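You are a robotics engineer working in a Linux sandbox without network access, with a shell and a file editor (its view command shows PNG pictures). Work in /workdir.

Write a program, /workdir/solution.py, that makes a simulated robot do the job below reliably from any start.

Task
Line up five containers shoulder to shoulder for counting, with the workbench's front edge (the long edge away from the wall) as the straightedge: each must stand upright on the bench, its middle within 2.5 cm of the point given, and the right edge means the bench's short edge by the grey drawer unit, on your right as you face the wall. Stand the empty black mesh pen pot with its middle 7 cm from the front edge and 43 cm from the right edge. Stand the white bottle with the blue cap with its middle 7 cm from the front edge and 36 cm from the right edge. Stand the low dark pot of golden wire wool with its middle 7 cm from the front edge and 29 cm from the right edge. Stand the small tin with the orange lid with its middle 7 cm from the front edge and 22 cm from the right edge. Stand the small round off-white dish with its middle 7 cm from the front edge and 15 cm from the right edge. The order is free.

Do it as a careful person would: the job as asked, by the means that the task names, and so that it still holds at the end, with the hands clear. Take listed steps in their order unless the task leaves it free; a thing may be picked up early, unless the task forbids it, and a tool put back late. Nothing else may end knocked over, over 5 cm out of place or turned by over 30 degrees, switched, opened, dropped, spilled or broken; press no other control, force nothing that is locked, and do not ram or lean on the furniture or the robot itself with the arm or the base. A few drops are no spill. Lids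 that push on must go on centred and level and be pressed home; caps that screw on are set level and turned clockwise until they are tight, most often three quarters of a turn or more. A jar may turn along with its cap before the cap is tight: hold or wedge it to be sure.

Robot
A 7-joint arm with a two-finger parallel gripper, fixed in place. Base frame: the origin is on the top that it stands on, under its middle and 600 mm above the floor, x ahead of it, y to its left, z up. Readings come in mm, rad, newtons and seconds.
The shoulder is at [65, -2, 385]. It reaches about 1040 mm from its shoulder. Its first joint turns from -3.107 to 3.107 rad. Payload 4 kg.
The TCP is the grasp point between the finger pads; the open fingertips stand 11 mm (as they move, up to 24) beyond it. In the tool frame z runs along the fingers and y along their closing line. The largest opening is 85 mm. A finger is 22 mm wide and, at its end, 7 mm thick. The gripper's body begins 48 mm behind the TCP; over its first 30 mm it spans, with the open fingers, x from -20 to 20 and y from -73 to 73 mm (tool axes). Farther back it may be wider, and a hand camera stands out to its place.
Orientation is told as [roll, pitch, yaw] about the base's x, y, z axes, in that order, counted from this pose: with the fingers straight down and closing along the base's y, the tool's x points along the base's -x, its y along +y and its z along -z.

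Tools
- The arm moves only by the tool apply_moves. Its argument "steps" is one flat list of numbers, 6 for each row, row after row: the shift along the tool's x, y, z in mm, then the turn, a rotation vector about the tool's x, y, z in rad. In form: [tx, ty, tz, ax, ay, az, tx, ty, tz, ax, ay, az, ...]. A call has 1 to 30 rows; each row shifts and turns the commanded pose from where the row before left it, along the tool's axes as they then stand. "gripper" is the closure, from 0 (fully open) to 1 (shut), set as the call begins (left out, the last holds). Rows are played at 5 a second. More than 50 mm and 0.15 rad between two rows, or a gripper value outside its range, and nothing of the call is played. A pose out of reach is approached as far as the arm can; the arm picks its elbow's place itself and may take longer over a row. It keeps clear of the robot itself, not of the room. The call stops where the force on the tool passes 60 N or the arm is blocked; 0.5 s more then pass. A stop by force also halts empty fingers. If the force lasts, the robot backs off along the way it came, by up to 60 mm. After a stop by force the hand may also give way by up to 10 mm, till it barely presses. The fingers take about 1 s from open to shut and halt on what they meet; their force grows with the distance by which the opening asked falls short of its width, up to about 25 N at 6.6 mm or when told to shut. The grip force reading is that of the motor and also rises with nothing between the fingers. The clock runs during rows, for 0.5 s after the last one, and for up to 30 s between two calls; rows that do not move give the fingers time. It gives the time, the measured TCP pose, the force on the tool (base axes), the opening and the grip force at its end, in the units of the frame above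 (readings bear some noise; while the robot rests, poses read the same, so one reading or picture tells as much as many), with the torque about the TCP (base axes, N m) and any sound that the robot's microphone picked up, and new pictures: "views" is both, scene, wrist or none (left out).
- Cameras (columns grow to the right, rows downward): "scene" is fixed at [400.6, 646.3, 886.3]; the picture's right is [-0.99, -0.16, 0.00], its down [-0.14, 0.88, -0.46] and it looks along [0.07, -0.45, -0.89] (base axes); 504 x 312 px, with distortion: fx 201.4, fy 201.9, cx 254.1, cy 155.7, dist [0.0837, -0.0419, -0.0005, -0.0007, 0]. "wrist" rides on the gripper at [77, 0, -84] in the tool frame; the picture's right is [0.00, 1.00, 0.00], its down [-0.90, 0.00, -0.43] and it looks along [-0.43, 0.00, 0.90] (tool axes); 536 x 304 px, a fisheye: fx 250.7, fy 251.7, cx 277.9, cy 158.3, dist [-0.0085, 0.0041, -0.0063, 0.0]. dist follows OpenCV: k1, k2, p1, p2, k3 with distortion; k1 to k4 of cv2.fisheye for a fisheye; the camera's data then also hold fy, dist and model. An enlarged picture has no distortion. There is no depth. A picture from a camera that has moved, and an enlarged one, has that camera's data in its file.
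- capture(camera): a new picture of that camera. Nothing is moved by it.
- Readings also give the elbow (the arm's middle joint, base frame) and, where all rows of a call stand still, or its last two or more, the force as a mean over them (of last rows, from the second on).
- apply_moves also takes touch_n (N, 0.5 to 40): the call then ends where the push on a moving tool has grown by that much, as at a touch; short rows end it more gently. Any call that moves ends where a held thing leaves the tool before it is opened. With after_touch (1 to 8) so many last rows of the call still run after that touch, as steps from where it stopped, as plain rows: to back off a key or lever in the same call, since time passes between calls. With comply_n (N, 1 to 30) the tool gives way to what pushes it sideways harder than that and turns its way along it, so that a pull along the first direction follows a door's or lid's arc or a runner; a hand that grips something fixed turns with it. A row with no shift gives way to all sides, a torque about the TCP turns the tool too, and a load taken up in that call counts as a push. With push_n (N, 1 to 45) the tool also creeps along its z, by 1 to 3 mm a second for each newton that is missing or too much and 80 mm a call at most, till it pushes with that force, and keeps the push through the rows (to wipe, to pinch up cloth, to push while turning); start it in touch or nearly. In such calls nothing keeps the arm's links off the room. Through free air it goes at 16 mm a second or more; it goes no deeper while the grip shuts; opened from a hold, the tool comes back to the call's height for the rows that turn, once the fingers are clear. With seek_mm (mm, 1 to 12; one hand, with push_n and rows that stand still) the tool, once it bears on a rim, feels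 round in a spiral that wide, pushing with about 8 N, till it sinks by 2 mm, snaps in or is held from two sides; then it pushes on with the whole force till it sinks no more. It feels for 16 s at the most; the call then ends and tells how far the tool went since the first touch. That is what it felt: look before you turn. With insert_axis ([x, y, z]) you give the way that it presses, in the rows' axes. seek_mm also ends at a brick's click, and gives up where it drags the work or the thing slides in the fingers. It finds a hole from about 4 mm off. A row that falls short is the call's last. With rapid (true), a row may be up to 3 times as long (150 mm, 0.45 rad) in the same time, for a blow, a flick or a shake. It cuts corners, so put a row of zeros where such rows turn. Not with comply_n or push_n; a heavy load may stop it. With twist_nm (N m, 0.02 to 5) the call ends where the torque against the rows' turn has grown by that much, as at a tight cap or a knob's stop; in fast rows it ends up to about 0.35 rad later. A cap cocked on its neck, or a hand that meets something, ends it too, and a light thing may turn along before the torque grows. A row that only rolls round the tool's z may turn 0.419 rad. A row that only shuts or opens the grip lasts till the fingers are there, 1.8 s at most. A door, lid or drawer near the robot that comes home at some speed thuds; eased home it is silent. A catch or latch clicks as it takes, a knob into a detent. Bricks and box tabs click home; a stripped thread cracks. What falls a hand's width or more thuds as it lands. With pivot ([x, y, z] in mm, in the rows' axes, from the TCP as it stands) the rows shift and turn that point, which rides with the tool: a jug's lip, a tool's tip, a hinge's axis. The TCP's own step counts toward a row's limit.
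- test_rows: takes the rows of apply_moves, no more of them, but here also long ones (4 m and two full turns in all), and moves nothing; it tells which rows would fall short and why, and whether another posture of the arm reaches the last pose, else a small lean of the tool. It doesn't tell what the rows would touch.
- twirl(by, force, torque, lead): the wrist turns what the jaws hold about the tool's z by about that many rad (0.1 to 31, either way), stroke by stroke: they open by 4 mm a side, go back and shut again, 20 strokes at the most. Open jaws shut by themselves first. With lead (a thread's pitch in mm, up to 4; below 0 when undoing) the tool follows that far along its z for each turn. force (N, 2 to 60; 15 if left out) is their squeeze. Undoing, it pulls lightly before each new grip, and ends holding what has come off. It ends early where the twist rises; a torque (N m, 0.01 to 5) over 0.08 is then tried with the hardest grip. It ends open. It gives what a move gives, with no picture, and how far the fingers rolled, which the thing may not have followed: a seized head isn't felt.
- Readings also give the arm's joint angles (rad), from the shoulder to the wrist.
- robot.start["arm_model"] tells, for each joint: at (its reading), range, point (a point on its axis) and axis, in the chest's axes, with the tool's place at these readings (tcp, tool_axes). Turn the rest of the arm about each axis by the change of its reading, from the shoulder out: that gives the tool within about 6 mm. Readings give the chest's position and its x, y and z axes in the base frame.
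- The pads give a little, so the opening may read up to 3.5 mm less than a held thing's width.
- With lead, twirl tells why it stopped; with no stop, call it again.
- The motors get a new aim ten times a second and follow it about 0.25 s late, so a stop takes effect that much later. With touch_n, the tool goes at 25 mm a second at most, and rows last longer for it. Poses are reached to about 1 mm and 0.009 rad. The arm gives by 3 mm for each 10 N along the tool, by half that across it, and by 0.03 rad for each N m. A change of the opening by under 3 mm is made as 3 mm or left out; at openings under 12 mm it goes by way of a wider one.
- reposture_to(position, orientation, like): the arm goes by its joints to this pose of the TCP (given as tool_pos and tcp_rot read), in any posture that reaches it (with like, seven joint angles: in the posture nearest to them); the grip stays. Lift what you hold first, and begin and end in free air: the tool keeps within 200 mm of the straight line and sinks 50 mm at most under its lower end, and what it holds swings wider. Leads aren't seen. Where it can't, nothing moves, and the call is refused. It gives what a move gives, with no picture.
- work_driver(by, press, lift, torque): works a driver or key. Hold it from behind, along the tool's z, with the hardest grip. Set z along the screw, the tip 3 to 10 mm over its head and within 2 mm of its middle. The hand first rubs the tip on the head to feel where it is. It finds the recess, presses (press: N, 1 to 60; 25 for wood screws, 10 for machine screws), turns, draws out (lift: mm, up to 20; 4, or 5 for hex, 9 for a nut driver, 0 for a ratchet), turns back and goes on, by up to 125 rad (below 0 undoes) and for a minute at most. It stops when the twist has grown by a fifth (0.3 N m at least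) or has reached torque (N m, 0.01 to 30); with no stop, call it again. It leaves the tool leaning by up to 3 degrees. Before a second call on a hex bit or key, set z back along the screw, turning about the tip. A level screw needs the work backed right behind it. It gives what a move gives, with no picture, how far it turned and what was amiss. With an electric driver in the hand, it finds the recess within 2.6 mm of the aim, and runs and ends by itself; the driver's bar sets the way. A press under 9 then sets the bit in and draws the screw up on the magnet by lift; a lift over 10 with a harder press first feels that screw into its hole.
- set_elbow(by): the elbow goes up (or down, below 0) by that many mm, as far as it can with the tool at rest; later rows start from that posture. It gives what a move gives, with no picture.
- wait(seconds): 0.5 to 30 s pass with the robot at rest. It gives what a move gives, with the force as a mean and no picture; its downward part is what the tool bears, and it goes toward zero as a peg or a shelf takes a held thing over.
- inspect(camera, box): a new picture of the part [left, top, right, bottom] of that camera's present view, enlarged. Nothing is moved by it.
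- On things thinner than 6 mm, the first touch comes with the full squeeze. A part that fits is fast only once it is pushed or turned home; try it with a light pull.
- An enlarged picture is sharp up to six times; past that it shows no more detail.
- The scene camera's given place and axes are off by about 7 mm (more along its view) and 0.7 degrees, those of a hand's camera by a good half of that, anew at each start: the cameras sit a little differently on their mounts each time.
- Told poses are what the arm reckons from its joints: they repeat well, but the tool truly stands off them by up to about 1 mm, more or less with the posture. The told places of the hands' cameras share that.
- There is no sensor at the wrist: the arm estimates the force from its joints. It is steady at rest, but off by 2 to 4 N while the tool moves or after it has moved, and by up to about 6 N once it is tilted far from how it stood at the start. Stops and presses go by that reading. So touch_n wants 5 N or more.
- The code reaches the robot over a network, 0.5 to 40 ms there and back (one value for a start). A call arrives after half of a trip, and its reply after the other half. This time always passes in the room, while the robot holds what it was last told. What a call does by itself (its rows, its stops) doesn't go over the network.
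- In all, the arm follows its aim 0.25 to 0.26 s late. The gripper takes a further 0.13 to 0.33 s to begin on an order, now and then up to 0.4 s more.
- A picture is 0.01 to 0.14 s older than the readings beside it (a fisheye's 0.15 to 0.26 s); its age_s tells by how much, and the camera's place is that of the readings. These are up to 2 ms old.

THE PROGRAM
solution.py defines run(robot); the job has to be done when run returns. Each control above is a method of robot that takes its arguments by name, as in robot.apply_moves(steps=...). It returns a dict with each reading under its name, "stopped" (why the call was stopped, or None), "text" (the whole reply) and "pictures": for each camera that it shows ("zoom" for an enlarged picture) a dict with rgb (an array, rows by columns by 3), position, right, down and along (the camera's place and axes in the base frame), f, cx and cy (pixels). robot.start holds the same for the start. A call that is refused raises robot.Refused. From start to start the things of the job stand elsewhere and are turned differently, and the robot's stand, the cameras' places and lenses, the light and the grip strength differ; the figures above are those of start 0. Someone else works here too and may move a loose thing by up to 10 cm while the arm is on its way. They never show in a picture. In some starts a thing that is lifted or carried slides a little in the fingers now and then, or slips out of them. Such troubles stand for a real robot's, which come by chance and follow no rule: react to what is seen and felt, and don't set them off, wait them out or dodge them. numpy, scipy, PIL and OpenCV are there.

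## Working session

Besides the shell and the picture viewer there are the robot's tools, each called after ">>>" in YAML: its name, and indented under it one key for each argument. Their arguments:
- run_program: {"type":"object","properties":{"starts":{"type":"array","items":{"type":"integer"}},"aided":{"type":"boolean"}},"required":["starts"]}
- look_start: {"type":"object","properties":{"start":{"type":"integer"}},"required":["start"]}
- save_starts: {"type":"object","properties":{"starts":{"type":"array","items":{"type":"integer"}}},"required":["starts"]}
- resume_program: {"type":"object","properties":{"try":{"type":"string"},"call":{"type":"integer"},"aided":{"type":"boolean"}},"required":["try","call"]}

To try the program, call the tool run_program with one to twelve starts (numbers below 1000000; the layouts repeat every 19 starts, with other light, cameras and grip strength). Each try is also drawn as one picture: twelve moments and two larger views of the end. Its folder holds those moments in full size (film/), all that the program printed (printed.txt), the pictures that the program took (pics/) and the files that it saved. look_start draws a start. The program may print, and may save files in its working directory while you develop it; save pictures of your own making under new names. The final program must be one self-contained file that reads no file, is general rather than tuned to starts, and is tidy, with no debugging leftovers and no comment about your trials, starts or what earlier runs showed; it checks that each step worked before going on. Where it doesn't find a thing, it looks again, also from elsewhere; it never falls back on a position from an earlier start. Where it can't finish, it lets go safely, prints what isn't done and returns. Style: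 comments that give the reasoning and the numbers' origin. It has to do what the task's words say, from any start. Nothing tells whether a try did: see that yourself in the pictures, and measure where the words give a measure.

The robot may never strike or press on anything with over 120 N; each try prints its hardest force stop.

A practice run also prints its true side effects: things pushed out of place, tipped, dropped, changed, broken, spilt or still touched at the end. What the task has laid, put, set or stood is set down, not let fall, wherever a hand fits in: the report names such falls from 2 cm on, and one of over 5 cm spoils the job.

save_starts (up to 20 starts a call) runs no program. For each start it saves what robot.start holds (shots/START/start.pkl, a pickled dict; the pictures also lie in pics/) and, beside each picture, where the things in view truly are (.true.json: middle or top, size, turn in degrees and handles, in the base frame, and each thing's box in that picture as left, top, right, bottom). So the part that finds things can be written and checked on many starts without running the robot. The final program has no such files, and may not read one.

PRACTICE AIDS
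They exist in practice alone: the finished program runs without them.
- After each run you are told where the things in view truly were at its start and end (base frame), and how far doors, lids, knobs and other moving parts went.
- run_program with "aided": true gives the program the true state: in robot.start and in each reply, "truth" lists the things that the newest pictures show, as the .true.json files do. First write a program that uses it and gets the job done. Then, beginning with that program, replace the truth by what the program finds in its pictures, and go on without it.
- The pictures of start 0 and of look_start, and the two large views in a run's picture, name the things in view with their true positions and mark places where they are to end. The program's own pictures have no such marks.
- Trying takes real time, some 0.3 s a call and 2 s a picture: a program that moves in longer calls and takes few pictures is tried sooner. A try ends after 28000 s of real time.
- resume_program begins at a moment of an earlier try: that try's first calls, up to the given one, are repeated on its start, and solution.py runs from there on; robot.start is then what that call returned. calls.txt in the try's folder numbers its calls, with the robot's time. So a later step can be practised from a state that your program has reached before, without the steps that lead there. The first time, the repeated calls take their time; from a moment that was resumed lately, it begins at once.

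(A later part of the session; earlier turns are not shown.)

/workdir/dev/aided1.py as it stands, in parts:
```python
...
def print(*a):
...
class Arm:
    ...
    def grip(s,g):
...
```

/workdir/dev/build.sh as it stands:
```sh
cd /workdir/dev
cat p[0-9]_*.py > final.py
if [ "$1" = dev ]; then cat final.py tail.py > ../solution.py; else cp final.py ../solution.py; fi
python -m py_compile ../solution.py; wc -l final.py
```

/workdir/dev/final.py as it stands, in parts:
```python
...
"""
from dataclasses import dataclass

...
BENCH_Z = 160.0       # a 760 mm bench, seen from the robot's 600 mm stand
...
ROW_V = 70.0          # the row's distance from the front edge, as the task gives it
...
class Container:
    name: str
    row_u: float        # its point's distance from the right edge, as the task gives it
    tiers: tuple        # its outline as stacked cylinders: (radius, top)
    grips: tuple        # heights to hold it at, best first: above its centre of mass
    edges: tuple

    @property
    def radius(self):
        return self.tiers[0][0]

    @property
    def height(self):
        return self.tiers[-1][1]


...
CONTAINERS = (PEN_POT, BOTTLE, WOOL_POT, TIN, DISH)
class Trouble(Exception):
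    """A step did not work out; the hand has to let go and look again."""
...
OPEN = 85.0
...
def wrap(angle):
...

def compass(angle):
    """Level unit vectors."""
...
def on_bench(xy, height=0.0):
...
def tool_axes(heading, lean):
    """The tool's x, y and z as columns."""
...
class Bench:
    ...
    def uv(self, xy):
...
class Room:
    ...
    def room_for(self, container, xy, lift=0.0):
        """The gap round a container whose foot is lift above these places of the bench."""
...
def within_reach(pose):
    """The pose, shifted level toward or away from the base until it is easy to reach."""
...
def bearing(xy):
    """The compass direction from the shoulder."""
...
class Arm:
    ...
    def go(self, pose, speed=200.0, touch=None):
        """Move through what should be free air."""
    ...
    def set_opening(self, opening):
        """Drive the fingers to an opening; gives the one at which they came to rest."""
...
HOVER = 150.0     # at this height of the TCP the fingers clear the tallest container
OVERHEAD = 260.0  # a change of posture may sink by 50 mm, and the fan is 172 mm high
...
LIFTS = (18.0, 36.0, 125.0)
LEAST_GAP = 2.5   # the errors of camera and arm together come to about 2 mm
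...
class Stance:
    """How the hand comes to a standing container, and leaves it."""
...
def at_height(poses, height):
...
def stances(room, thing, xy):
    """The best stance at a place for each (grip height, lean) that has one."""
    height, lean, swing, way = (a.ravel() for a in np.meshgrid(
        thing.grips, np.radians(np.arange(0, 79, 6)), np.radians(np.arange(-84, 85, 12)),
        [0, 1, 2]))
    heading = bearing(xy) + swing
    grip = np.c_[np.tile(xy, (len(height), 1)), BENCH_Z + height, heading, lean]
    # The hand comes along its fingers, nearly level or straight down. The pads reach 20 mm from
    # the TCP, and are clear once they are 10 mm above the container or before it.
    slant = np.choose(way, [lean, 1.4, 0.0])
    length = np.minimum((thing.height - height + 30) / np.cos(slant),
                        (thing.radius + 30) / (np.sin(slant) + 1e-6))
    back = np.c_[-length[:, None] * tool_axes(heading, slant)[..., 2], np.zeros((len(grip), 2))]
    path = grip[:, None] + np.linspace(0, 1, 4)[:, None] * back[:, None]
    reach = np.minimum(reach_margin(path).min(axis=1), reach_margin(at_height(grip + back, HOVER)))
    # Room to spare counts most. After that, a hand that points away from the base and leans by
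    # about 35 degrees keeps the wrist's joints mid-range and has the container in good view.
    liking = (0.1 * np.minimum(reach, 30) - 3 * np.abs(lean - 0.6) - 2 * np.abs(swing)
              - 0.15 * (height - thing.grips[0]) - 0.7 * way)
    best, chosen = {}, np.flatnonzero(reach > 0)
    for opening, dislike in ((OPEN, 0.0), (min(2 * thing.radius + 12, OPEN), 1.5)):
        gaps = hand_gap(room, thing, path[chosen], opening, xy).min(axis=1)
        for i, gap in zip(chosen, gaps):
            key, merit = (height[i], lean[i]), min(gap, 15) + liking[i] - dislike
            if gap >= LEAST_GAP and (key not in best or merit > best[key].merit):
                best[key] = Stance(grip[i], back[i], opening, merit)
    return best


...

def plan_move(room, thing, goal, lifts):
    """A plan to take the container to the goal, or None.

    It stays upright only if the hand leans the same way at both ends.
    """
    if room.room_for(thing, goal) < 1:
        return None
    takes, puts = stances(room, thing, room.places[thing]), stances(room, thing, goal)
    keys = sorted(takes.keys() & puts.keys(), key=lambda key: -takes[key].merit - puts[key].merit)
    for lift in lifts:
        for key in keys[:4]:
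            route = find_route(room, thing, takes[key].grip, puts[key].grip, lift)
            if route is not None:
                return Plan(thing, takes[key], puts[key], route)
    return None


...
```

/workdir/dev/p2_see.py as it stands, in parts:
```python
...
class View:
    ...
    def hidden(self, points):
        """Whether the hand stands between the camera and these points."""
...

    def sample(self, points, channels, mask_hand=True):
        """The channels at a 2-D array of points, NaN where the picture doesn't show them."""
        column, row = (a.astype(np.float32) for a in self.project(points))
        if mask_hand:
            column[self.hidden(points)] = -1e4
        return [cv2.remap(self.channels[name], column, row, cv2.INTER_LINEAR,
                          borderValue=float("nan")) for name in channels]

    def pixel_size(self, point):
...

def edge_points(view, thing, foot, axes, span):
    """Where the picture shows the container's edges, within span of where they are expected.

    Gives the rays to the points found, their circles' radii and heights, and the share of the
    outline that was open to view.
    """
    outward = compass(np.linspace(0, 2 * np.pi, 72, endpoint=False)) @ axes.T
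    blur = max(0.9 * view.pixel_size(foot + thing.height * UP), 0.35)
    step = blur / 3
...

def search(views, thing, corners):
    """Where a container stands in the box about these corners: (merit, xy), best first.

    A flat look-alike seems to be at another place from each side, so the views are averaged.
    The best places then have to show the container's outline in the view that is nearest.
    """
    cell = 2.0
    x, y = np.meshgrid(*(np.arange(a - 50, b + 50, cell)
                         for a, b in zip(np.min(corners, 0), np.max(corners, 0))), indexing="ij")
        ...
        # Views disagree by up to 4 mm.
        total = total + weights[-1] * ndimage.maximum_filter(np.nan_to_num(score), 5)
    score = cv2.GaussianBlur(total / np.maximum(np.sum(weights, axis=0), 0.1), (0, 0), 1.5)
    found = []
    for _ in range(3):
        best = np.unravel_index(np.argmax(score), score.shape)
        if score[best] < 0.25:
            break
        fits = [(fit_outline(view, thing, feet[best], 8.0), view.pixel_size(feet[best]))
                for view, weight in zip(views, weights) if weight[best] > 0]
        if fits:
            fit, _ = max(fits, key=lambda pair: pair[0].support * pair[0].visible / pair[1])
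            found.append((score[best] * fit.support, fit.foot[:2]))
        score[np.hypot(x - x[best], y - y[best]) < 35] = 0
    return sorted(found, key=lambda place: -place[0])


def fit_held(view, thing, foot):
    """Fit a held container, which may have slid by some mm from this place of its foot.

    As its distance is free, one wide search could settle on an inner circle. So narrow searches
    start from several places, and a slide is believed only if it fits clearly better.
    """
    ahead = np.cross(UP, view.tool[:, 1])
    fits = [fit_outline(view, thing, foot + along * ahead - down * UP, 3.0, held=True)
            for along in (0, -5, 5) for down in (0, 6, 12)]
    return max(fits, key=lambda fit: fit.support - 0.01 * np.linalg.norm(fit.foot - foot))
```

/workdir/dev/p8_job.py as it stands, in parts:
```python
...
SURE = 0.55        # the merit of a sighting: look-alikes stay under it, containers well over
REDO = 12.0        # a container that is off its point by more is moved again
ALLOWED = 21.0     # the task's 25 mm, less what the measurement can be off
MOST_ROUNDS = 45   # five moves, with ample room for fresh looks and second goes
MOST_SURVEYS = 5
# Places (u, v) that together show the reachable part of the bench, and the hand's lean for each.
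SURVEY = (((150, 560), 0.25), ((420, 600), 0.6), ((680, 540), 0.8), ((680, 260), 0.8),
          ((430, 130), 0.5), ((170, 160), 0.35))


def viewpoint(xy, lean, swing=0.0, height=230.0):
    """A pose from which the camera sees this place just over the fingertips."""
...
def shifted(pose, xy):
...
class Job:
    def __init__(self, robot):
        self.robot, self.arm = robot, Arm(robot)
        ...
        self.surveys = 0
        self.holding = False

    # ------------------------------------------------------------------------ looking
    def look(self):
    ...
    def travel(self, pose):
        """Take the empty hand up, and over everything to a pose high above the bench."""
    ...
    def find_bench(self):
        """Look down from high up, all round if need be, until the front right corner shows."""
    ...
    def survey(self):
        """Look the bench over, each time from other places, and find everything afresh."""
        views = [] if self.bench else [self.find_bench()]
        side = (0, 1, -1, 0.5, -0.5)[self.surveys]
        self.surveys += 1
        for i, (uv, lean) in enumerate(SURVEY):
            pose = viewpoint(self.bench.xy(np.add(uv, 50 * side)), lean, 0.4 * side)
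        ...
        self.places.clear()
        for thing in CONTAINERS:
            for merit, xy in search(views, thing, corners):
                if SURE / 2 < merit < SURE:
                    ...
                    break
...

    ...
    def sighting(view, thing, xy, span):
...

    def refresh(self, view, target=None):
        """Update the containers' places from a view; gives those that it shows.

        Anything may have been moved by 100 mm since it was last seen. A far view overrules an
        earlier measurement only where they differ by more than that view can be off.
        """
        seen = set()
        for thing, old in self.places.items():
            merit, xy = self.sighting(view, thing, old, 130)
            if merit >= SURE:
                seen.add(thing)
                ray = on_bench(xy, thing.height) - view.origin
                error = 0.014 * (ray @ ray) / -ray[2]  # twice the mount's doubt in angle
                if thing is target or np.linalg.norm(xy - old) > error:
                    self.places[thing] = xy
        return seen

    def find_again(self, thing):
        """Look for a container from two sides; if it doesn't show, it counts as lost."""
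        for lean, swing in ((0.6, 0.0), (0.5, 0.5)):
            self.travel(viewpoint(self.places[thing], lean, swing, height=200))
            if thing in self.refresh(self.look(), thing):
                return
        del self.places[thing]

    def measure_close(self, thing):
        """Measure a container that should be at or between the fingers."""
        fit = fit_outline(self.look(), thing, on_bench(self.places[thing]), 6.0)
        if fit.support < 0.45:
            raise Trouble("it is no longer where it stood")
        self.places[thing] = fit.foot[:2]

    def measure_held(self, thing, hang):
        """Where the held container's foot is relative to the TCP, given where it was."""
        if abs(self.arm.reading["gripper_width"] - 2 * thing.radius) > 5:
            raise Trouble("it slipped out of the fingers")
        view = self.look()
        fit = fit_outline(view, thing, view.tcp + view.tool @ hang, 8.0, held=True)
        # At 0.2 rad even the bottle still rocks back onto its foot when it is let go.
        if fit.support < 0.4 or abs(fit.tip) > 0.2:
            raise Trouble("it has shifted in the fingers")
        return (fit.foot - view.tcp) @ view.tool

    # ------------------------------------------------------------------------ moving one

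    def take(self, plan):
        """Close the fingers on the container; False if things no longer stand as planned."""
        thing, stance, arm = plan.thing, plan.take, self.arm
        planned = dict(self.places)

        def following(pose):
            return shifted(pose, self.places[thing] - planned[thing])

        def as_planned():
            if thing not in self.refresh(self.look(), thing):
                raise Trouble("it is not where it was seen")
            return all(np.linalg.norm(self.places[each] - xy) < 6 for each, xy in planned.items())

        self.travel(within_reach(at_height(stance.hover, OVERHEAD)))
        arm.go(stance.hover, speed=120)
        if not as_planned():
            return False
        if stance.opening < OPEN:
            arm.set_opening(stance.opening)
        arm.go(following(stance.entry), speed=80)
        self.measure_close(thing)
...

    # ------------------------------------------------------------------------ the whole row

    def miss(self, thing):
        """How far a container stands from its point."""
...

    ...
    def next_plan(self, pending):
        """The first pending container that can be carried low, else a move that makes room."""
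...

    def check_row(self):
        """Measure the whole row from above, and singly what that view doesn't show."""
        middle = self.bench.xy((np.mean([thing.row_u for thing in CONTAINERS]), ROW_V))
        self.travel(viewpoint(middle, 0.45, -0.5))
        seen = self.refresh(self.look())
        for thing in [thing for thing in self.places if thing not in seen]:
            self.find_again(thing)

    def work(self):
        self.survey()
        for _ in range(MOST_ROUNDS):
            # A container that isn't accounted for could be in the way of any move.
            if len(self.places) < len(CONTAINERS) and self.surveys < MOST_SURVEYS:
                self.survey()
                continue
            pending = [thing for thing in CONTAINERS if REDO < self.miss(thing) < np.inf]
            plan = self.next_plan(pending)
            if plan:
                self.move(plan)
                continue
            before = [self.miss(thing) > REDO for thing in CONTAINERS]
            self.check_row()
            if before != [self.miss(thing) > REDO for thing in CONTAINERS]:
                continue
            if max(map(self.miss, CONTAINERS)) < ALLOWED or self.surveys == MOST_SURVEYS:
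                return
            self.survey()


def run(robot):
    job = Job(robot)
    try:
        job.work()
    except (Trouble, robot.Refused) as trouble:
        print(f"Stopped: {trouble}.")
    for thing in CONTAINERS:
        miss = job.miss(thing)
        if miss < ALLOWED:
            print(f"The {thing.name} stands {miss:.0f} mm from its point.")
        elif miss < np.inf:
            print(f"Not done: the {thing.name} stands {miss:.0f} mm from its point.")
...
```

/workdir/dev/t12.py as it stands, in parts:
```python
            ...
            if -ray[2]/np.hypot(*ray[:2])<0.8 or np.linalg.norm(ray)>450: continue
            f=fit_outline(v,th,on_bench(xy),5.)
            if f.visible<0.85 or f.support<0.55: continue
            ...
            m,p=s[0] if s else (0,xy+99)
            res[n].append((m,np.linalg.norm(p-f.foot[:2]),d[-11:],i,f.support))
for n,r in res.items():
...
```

View /workdir/pics/z.png

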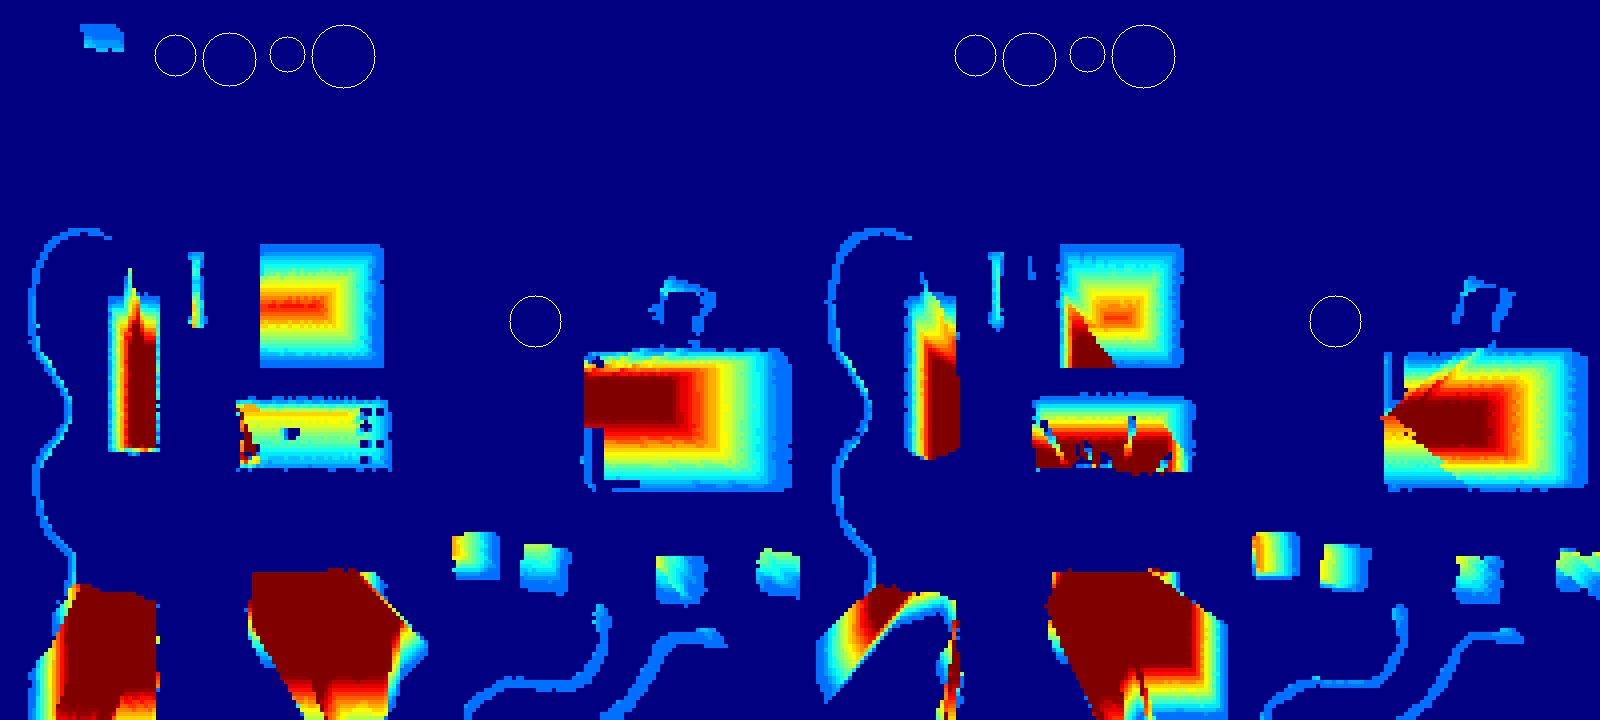

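```bash
cd /workdir/dev; cp p2_see.py old_p2_held.txt; cp p8_job.py old_p8_held.txt; python - <<'E'
s=open('p2_see.py').read()
a=s.index('def edge_points(');b=s.index('def search(')
s=s[:a]+'''def edge_points(view, thing, xy, span):
    """Where the picture shows the container's edges, within span of where they are expected.

    Gives the places found, their circles' radii, and how many points were open to view and how
    many were tried.
    """
    outward = compass(np.linspace(0, 2 * np.pi, 72, endpoint=False))
    blur = max(0.9 * view.pixel_size(on_bench(xy, thing.height)), 0.35)
    step = blur / 3
    count = int((span + 5 * blur) / step)
    offsets = step * np.arange(-count, count + 1)
    places, radii, visible, total = [], [], 0, 0
    for edge in thing.edges:
        circle = on_bench(xy, edge.height) + edge.radius * outward
        facing = np.sum((view.origin - circle) * outward, axis=1) > 0
        chosen = {"near": facing, "far": ~facing, "all": facing | ~facing}[edge.side]
        if not chosen.any():
            continue
        points = circle[chosen, None] + offsets[:, None] * outward[chosen, None]
        profile, = view.sample(points, (edge.channel,))
        if edge.kind == "ridge":
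            width = max(blur, 0.8) / step
            bent = np.log(ndimage.uniform_filter1d(np.nan_to_num(profile, nan=1), 3, 0) + 0.05)
            bent[np.isnan(profile)] = np.nan
            response = -ndimage.gaussian_filter1d(bent, width, order=2, truncate=3) * width ** 2
            least = 0.004
        else:
            response = ndimage.gaussian_filter1d(profile, 3, order=1, truncate=3) * 3
            response *= 1 if edge.kind == "rises" else -1
            least = 0.025
        total += len(points)
        visible += np.isfinite(response[:, count]).sum()
        response = np.nan_to_num(response, nan=np.inf)
        inner = response[:, 1:-1]
        peak = (inner > response[:, :-2]) & (inner >= response[:, 2:]) & (inner > least)
        peak &= np.isfinite(inner) & (np.abs(offsets[1:-1]) <= span)
        best = np.argmax(np.where(peak, inner, 0), axis=1) + 1
        for i in np.flatnonzero(peak.any(axis=1)):
            before, top, after = response[i, best[i] - 1:best[i] + 2]
            between = step * 0.5 * (before - after) / (before - 2 * top + after)
            places.append((points[i, best[i]] + between * outward[chosen][i])[:2])
            radii.append(edge.radius)
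    return np.reshape(places, (-1, 2)), np.array(radii), visible, total


@dataclass
class Fit:
    xy: np.ndarray
    support: float  # the share of its visible edges that lie where the fit puts them
    visible: float  # the share of its edges that is open to view


def fit_outline(view, thing, xy, span):
    """Fit the edges of a container that stands within span of xy."""
    # An edge is found to 0.8 pixels, but blur moves a step by another half, unlike a ridge.
    pixels = 0.8 if thing.edges[0].kind == "ridge" else 1.3
    near = max(0.9, pixels * view.pixel_size(on_bench(xy, thing.height)))
    for width in (span, max(span / 2, 3 * near), 3 * near):
        places, radii, visible, total = edge_points(view, thing, xy, width)
        if len(places) < 12:
            return Fit(xy, 0.0, visible / total)

        def misses(shift):
            # The last terms hold the fit still along an arc too short to fix it.
            return np.r_[np.linalg.norm(places - xy - shift, axis=1) - radii, 0.02 * shift]

        result = least_squares(misses, np.zeros(2), loss="cauchy", f_scale=width / 4, max_nfev=20)
        xy = xy + result.x
    agreeing = np.sum(np.abs(result.fun[:-2]) < near)
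    return Fit(xy, min(agreeing / max(visible, 1), 1.0), visible / total)


'''+s[b:]
s=s[:s.index('def fit_held(')]
s=s.replace("fit_outline(view, thing, feet[best], 8.0)","fit_outline(view, thing, feet[best][:2], 8.0)").replace("fit.foot[:2]","fit.xy")
s=s.replace("def sample(self, points, channels, mask_hand=True):","def sample(self, points, channels):").replace("""        if mask_hand:
            column[self.hidden(points)] = -1e4
""","""        column[self.hidden(points)] = -1e4
""")
open('p2_see.py','w').write(s)

s=open('p7_plan.py').read()
s=s.replace('''def plan_move(room, thing, goal, lifts):
    """A plan to take the container to the goal, or None.

    It stays upright only if the hand leans the same way at both ends.
    """
    if room.room_for(thing, goal) < 1:
        return None
    takes, puts = stances(room, thing, room.places[thing]), stances(room, thing, goal)
''','''def plan_move(room, thing, goal, lifts, held=None):
    """A plan to take the container to the goal, or None; held is a stance that has it already.

    It stays upright only if the hand leans the same way at both ends.
    """
    if room.room_for(thing, goal) < 1:
        return None
    takes = {held.hold: held} if held else stances(room, thing, room.places[thing])
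    puts = stances(room, thing, goal)
''')
s=s.replace('''    @property
    def entry(self):''','''    @property
    def hold(self):
        """The grip's height and lean, which have to be the same for taking and for putting."""
        return self.grip[2], self.grip[4]

    @property
    def entry(self):''')
s=s.replace('''    """The best stance at a place for each (grip height, lean) that has one."""''','''    """The best stance at a place for each hold that has one."""''')
s=s.replace('''            key, merit = (height[i], lean[i]), min(gap, 15) + liking[i] - dislike
            if gap >= LEAST_GAP and (key not in best or merit > best[key].merit):
                best[key] = Stance(grip[i], back[i], opening, merit)
''','''            stance = Stance(grip[i], back[i], opening, min(gap, 15) + liking[i] - dislike)
            if gap >= LEAST_GAP and stance.merit >= best.get(stance.hold, stance).merit:
                best[stance.hold] = stance
''')
s=s.replace('''    """A plan to take the container to the goal, or None; held is a stance that has it already.

    It stays upright only if the hand leans the same way at both ends.
    """''','''    """A plan to take the container to the goal, or None; held is a stance that has it already."""''')
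s=s.replace('''"""The grip's height and lean, which have to be the same for taking and for putting."""''','''"""The grip's height and lean; the container stays upright as long as they don't change."""''')
open('p7_plan.py','w').write(s)

s=open('p8_job.py').read()
a=s.index('    def refresh(');b=s.index('    def find_again(')
s=s[:a]+'''    def refresh(self, view, target=None):
        """Update the standing containers' places from a view; gives those that it shows.

        Anything may have been moved by 100 mm since it was last seen. A far view overrules an
        earlier measurement only where they differ by more than that view can be off.
        """
        seen = set()
        for thing, old in self.places.items():
            if thing is self.held:
                continue
            merit, xy = self.sighting(view, thing, old, 130)
            ray = on_bench(xy, thing.height) - view.origin
            error = 0.014 * (ray @ ray) / -ray[2]  # twice the mount's doubt in angle
            shift = np.linalg.norm(xy - old)
            # Just where it is expected, a half-hidden container is believed as well.
            if merit >= (SURE / 2 if shift < error + 4 else SURE) and ray @ ray < FAR ** 2:
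                seen.add(thing)
                if thing is target or shift > error:
                    self.places[thing] = xy
        return seen

    def any_moved(self, planned):
        """Whether a container stands elsewhere than a plan has it, by more than plans allow for."""
        return any(np.linalg.norm(self.places[thing] - xy) > 6
                   for thing, xy in planned.items() if thing is not self.held)

'''+s[b:]
a=s.index('    def measure_close(');b=s.index('    # ------------------------------------------------------------------------ the whole row')
s=s[:a]+'''    def measure_close(self, thing):
        """Measure a container that should be at or between the fingers."""
        fit = fit_outline(self.look(), thing, self.places[thing], 6.0)
        if fit.support < 0.45:
            raise Trouble("it is no longer where it stood")
        self.places[thing] = fit.xy

    # ------------------------------------------------------------------------ moving one

    def gripping(self):
        """Whether the opening fits the container; the pads' give takes up to 3.5 mm off."""
        return abs(self.arm.reading["gripper_width"] - 2 * self.held.radius) < 5

    def take(self, plan):
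        """Close the fingers on the container; False if things no longer stand as planned."""
        thing, stance, arm = plan.thing, plan.take, self.arm
        planned = dict(self.places)

        def following(pose):
            return shifted(pose, self.places[thing] - planned[thing])

        self.travel(within_reach(at_height(stance.hover, OVERHEAD)))
        arm.go(stance.hover, speed=120)
        if thing not in self.refresh(self.look(), thing):
            raise Trouble("it is not where it was seen")
        if self.any_moved(planned):
            return False
        if stance.opening < OPEN:
            arm.set_opening(stance.opening)
        arm.go(following(stance.entry), speed=80)
        self.measure_close(thing)
        # A look at each step lets the fingers centre, and stops them if the container is gone.
        for share in (0.7, 0.35, 0.0):
            arm.go(following(stance.grip + share * stance.back), speed=25, touch=8)
            self.measure_close(thing)
        if np.linalg.norm(arm.pose[:2] - self.places[thing]) > 4:
            raise Trouble("it is not between the fingers")
        self.held = thing
        arm.set_opening(0)
        if not self.gripping():
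            raise Trouble("the fingers did not close on it")
        return True

    def follow_route(self, plan):
        """Carry the container along a route; False if another one is seen to move meanwhile."""
        arm, planned = self.arm, dict(self.places)
        arm.go(at_height(arm.pose, plan.route[0, 2] - BENCH_Z), speed=30)
        for start, end in zip(plan.route, plan.route[1:]):
            # The camera sees some 200 mm to either side, so it is asked every 120 mm.
            for pose in np.linspace(start, end, int(np.linalg.norm(end - start) / 120) + 2)[1:]:
                if not self.gripping():
                    raise Trouble("it slipped out of the fingers")
                self.refresh(self.look())
                if self.any_moved(planned):
                    return False
                arm.go(pose, speed=70)
        return True

    def carry(self, plan):
        """Take the held container over its goal, or failing that back; gives the last plan."""
        thing, ends = plan.thing, (plan.put.grip[:2], plan.take.grip[:2])
        while not self.follow_route(plan):
            here = self.arm.pose
            held = replace(plan.take, grip=np.r_[here[:2], plan.take.grip[2], here[3],
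                                                 plan.take.grip[4]])
            plan = (plan_move(self.room, thing, ends[0], LIFTS, held)
                    or plan_move(self.room, thing, ends[1], LIFTS, held))
            if plan is None:
                raise Trouble("its way has been blocked")
        return plan

    def set_down(self, grip_height):
        """Lower the held container until the bench bears it.

        That is at the height where it was taken, or higher if it has slid in the fingers. The
        6 N lie just above the force reading's drift, so a higher touch has to be felt twice.
        Should none be felt, 6 mm too deep presses with no more than 20 N.
        """
        arm, touched = self.arm, np.inf
        if arm.pose[2] > BENCH_Z + grip_height + LIFTS[1] + 5:
            arm.go(at_height(arm.pose, grip_height + LIFTS[1]), speed=60)
        while BENCH_Z + grip_height + 2 < arm.pose[2] < touched - 2:
            touched = arm.pose[2] if arm.reading["stopped"] else np.inf
            arm.move(at_height(arm.pose, grip_height - 6), speed=10, touch=6)

    def put(self, plan):
        """Set the container down, let go, draw back and measure where it stands."""
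        thing, stance, arm = plan.thing, plan.put, self.arm
        self.set_down(stance.grip[2] - BENCH_Z)
        if not self.gripping():
            raise Trouble("it slipped out of the fingers")
        arm.set_opening(stance.opening)
        self.held, self.places[thing] = None, stance.grip[:2]
        arm.go(arm.pose + stance.back, speed=40)
        arm.go(at_height(arm.pose, HOVER), speed=100)
        if thing not in self.refresh(self.look(), thing):
            raise Trouble("it does not show where it was set down")

    def let_go(self, grip_height):
        """Set down what the fingers still hold, and open them just enough to rise."""
        self.places[self.held] = self.arm.pose[:2]
        self.arm.set_opening(0)  # if it has slipped out, the fingers now shut on nothing
        if self.gripping():
            self.set_down(grip_height)
        self.arm.set_opening(min(self.arm.reading["gripper_width"] + 14, OPEN))
        self.held = None

    def move(self, plan):
        try:
            if self.take(plan):
                self.put(self.carry(plan))
        except (Trouble, self.robot.Refused) as trouble:
            print(f"The {plan.thing.name}: {trouble}. Looking again.")
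            if self.held:
                self.let_go(plan.take.grip[2] - BENCH_Z)
            self.find_again(plan.thing)

'''+s[b:]
a=s.index('    def check_row(');b=s.index('    for thing in CONTAINERS:\n        miss = job.miss')
s=s[:a]+'''    def check_row(self):
        """Measure the whole row in a view across it, and singly what that doesn't show."""
        middle = self.bench.xy((np.mean([thing.row_u for thing in CONTAINERS]), ROW_V))
        swing = np.clip(wrap(self.bench.heading + np.pi / 2 - bearing(middle)), -0.7, 0.7)
        self.travel(viewpoint(middle, 0.45, swing))
        seen = self.refresh(self.look())
        for thing in [thing for thing in self.places if thing not in seen]:
            self.find_again(thing)

    def step(self):
        """Do the next useful thing; False once there is none."""
        may_survey = self.surveys < len(SURVEY_SIDES)
        # A container that isn't accounted for could be in the way of any move.
        if may_survey and (self.room is None or len(self.places) < len(CONTAINERS)):
            self.survey()
            return True
        if self.room is None:
            return False
        plan = self.next_plan([thing for thing in CONTAINERS if REDO < self.miss(thing) < np.inf])
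        if plan:
            self.move(plan)
            return True
        believed = dict(self.places)
        self.check_row()
        if len(self.places) < len(believed) or self.any_moved(believed):
            return True
        # What seems to block a move may only be a shadow that other views clear up.
        if may_survey and max(map(self.miss, CONTAINERS)) > ALLOWED:
            self.survey()
            return True
        return False


def run(robot):
    job = Job(robot)
    for _ in range(MOST_ROUNDS):
        try:
            if not job.step():
                break
        except (Trouble, robot.Refused) as trouble:
            print(f"Held up: {trouble}.")
    if job.arm.pose[2] < BENCH_Z + HOVER - 5:
        job.arm.move(at_height(job.arm.pose, HOVER), speed=60)
'''+s[b:]
s=s.replace("        self.holding = False\n","        self.held = None   # the container on which the fingers have been closed\n")
s=s.replace("MOST_SURVEYS = 5\n","FAR = 520.0        # from farther off, the bench's grain can pass for the dish\n")
s=s.replace("""          ((430, 130), 0.5), ((170, 160), 0.35))
""","""          ((430, 130), 0.5), ((170, 160), 0.35))
SURVEY_SIDES = (0, 1, -1, 0.5, -0.5)  # how far each survey in turn keeps off those places
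""")
s=s.replace('''        views = [] if self.bench else [self.find_bench()]
        side = (0, 1, -1, 0.5, -0.5)[self.surveys]
        self.surveys += 1
''','''        side = SURVEY_SIDES[self.surveys]
        self.surveys += 1
        views = [] if self.bench else [self.find_bench()]
''')
open('p8_job.py','w').write(s)
s=open('p1_head.py').read()
s=s.replace("from dataclasses import dataclass","from dataclasses import dataclass, replace")
open('p1_head.py','w').write(s)
E
cat > tail.py <<'E'


# ======== dev logging ========
import pickle as _pk, time as _tm, traceback as _tb, collections as _co
_f=open('dbg.txt','w');_log=[];_J=[None];_T={}
_N={'pen pot':'pen pot','bottle':'alcohol bottle','wool pot':'tip cleaner pot','tin':'sealed tin of flux','dish':'alcohol dish'}
np.set_printoptions(precision=1,suppress=True,linewidth=200)
def _d(*a): print(*a,file=_f,flush=True)
def _tr(name):
    t=_T.get(_N[name]);return None if t is None else np.array([*t['centre'][:2],t['foot_top_z'][0]],float)
def _tilt(name):
    t=_T.get(_N[name]);return None if t is None else t['tilt']
_dup=set()
class _Proxy:
    def __init__(s,r): s._r=r;s.start=r.start;s.Refused=r.Refused;s.n=0;s.last=None
    def __getattr__(s,k):
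        f=getattr(s._r,k)
        def g(**kw):
            try: r=f(**kw)
            except s.Refused as e: _d('   REFUSED',k,str(e)[:150]);raise
            s.n+=1;tr=r.get('truth') or []
            _dup.update(n for n,c in _co.Counter(t['name'] for t in tr).items() if c>1)
            h=_J[0].held
            for t in tr:
                o=_T.get(t['name']);mine=t['name'] in _N.values()
                if o and t['name'] not in _dup and 'lid' not in t['name'] and 'wool' not in t['name'] and (4 if mine else 8)<np.linalg.norm(np.subtract(o['centre'],t['centre']))<(1e4 if mine else 130) and not (h and _N[h.name]==t['name']) and not (s.last and _N[s.last.name]==t['name']):
                    _d('   MOVED#',s.n,t['name'],o['centre'],t['centre'],t.get('tilt'),'tcp',_J[0].arm.pose[:3])
                _T[t['name']]=t
            if h: s.last=h
            elif tr: s.last=None
            if k!='capture' and r.get('stopped') and 'as was asked' not in r['stopped']: _d('   STOP#',s.n,r['time_s'],r['stopped'][:110],r['force'],'z',round(r['tool_pos'][2]-160,1),'w',r['gripper_width'])
            if k!='capture' and r.get('sound'): _d('   SOUND',r['sound'])
            return r
        return g
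def _wrap(cls,name,after):
    f=getattr(cls,name)
    def g(self,*a,**k):
        try: r=f(self,*a,**k)
        except Trouble as e: _d('  !',name,str(e)[:90],'#',_J[0].robot.n);raise
        after(self,r,*a,**k);return r
    setattr(cls,name,g)
_base=[None]
def _rel(j):
    x=_tr(j.held.name);p=j.arm.pose
    return None if x is None else (x-p[:3])@(tool_axes(p[3],0.)*[1,1,-1])
def _look(j,v):
    import sys
    _log.append(dict(tag=sys._getframe(2).f_code.co_name,name=None,pic=v.picture,truth=list(_T.values()),pose=(v.tcp,v.tool),width=v.opening,mount=j.mount,n=j.robot.n))
    if j.held and _T:
        r=_rel(j)
        if _base[0] is None or np.linalg.norm(r-_base[0])>2.5 or _tilt(j.held.name)>2: _d('   held',len(_log)-1,r,'tilt',_tilt(j.held.name),'w',v.opening);_base[0]=r
_wrap(Job,'look',_look)
def _er(j,t):
    x=_tr(t.name);return j.bench.uv(j.places[t]) if x is None else j.places[t]-x[:2]
_wrap(Job,'survey',lambda j,r:_d('survey',j.mount[:3],j.bench.corner,np.degrees(j.bench.heading).round(1),{t.name:tuple(_er(j,t).round().astype(int).tolist()) for t in j.places}))
def _pl(j,p):
    f=lambda s:f'sw {np.degrees(s.grip[3]-bearing(s.grip[:2])):.0f} bk {np.hypot(*s.back[:2]):.0f}/{s.back[2]:.0f} op {s.opening:.0f} m {s.merit:.0f}'
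    _d(f'PLAN #{j.robot.n} p{len(_log)} {p.thing.name} lean {np.degrees(p.take.grip[4]):.0f} h {p.take.grip[2]-160:.0f} | {f(p.take)} | {f(p.put)} | lift {p.route[0,2]-p.take.grip[2]:.0f} {j.bench.uv(p.route[:,:2]).round().astype(int).tolist()}')
def _plan(j,p,pend):
    if p: _pl(j,p)
    elif pend: _d('NOPLAN',[t.name for t in pend])
_wrap(Job,'next_plan',_plan)
_fo=fit_outline;_last=[None];_cl=[]
def fit_outline(*a,**k):
    _last[0]=_fo(*a,**k);return _last[0]
_wrap(Job,'measure_close',lambda j,r,t:_cl.append((round(float(np.linalg.norm(_er(j,t))),1) if _T else 0,round(float(_last[0].support),2))))
def _take(j,r,p):
    _base[0]=None;_d('  take',r,j.arm.reading['gripper_width'],_cl);_cl.clear()
_wrap(Job,'take',_take)
_wrap(Job,'follow_route',lambda j,r,p:r or _d('  REPLAN',{t.name:_er(j,t) for t in j.places if t is not j.held}))
_wrap(Job,'set_down',lambda j,r,h:_d('  down',round(j.arm.pose[2]-160-h,1),bool(j.arm.reading['stopped']),np.array(j.arm.reading['joint angles'])))
_wrap(Job,'put',lambda j,r,p:_d('  put miss',round(j.miss(p.thing),1),_er(j,p.thing)))
_wrap(Job,'find_again',lambda j,r,t:_d('  find_again',t.name,_er(j,t) if t in j.places else 'LOST',_tilt(t.name),'p',len(_log)-1))
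_wrap(Job,'check_row',lambda j,r:_d('check_row',{t.name:round(float(j.miss(t)),1) for t in CONTAINERS}))
for _n in ('travel','let_go'): _wrap(Job,_n,lambda *a,**k:None)
_wrap(Job,'__init__',lambda j,r,rb:_J.__setitem__(0,j))
_run=run
def run(robot):
    try: _run(_Proxy(robot))
    except Exception: _d(_tb.format_exc());raise
    finally: _d('cpu',round(_tm.process_time()),'t',_J[0].arm.reading['time_s']);_pk.dump(_log,open('log.pkl','wb'))
E
sh build.sh dev; python -m pyflakes final.py 2>&1 | head; sed -i 's/fit_outline(v,th,on_bench(xy),5.)/fit_outline(v,th,xy,5.)/;s/f.foot\[:2\]/f.xy/' t12.py; python t12.py
```

```text
1245 final.py
python3.13: No module named pyflakes
dish 107 bad 0 []
pen pot 96 bad 2 [(0.39, 0.0, '/008_start0', 27, 0.83), (0.0, 137.0, '/008_start0', 38, 0.83)]
bottle 120 bad 0 []
wool pot 109 bad 0 []
tin 121 bad 0 []
```

```bash
cd /workdir/dev; python - <<'E'
s=open('p8_job.py').read()
s=s.replace('''        while BENCH_Z + grip_height + 2 < arm.pose[2] < touched - 2:
            touched = arm.pose[2] if arm.reading["stopped"] else np.inf
            arm.move(at_height(arm.pose, grip_height - 6), speed=10, touch=6)
''','''        while self.gripping():
            arm.move(at_height(arm.pose, grip_height - 6), speed=10, touch=6)
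            if not BENCH_Z + grip_height + 2 < arm.pose[2] < touched - 2:
                return
            touched = arm.pose[2]
''')
s=s.replace('''        if self.gripping():
            self.set_down(grip_height)
''','''        self.set_down(grip_height)
''')
open('p8_job.py','w').write(s)
E
sh build.sh dev
```

```text
1246 final.py
```

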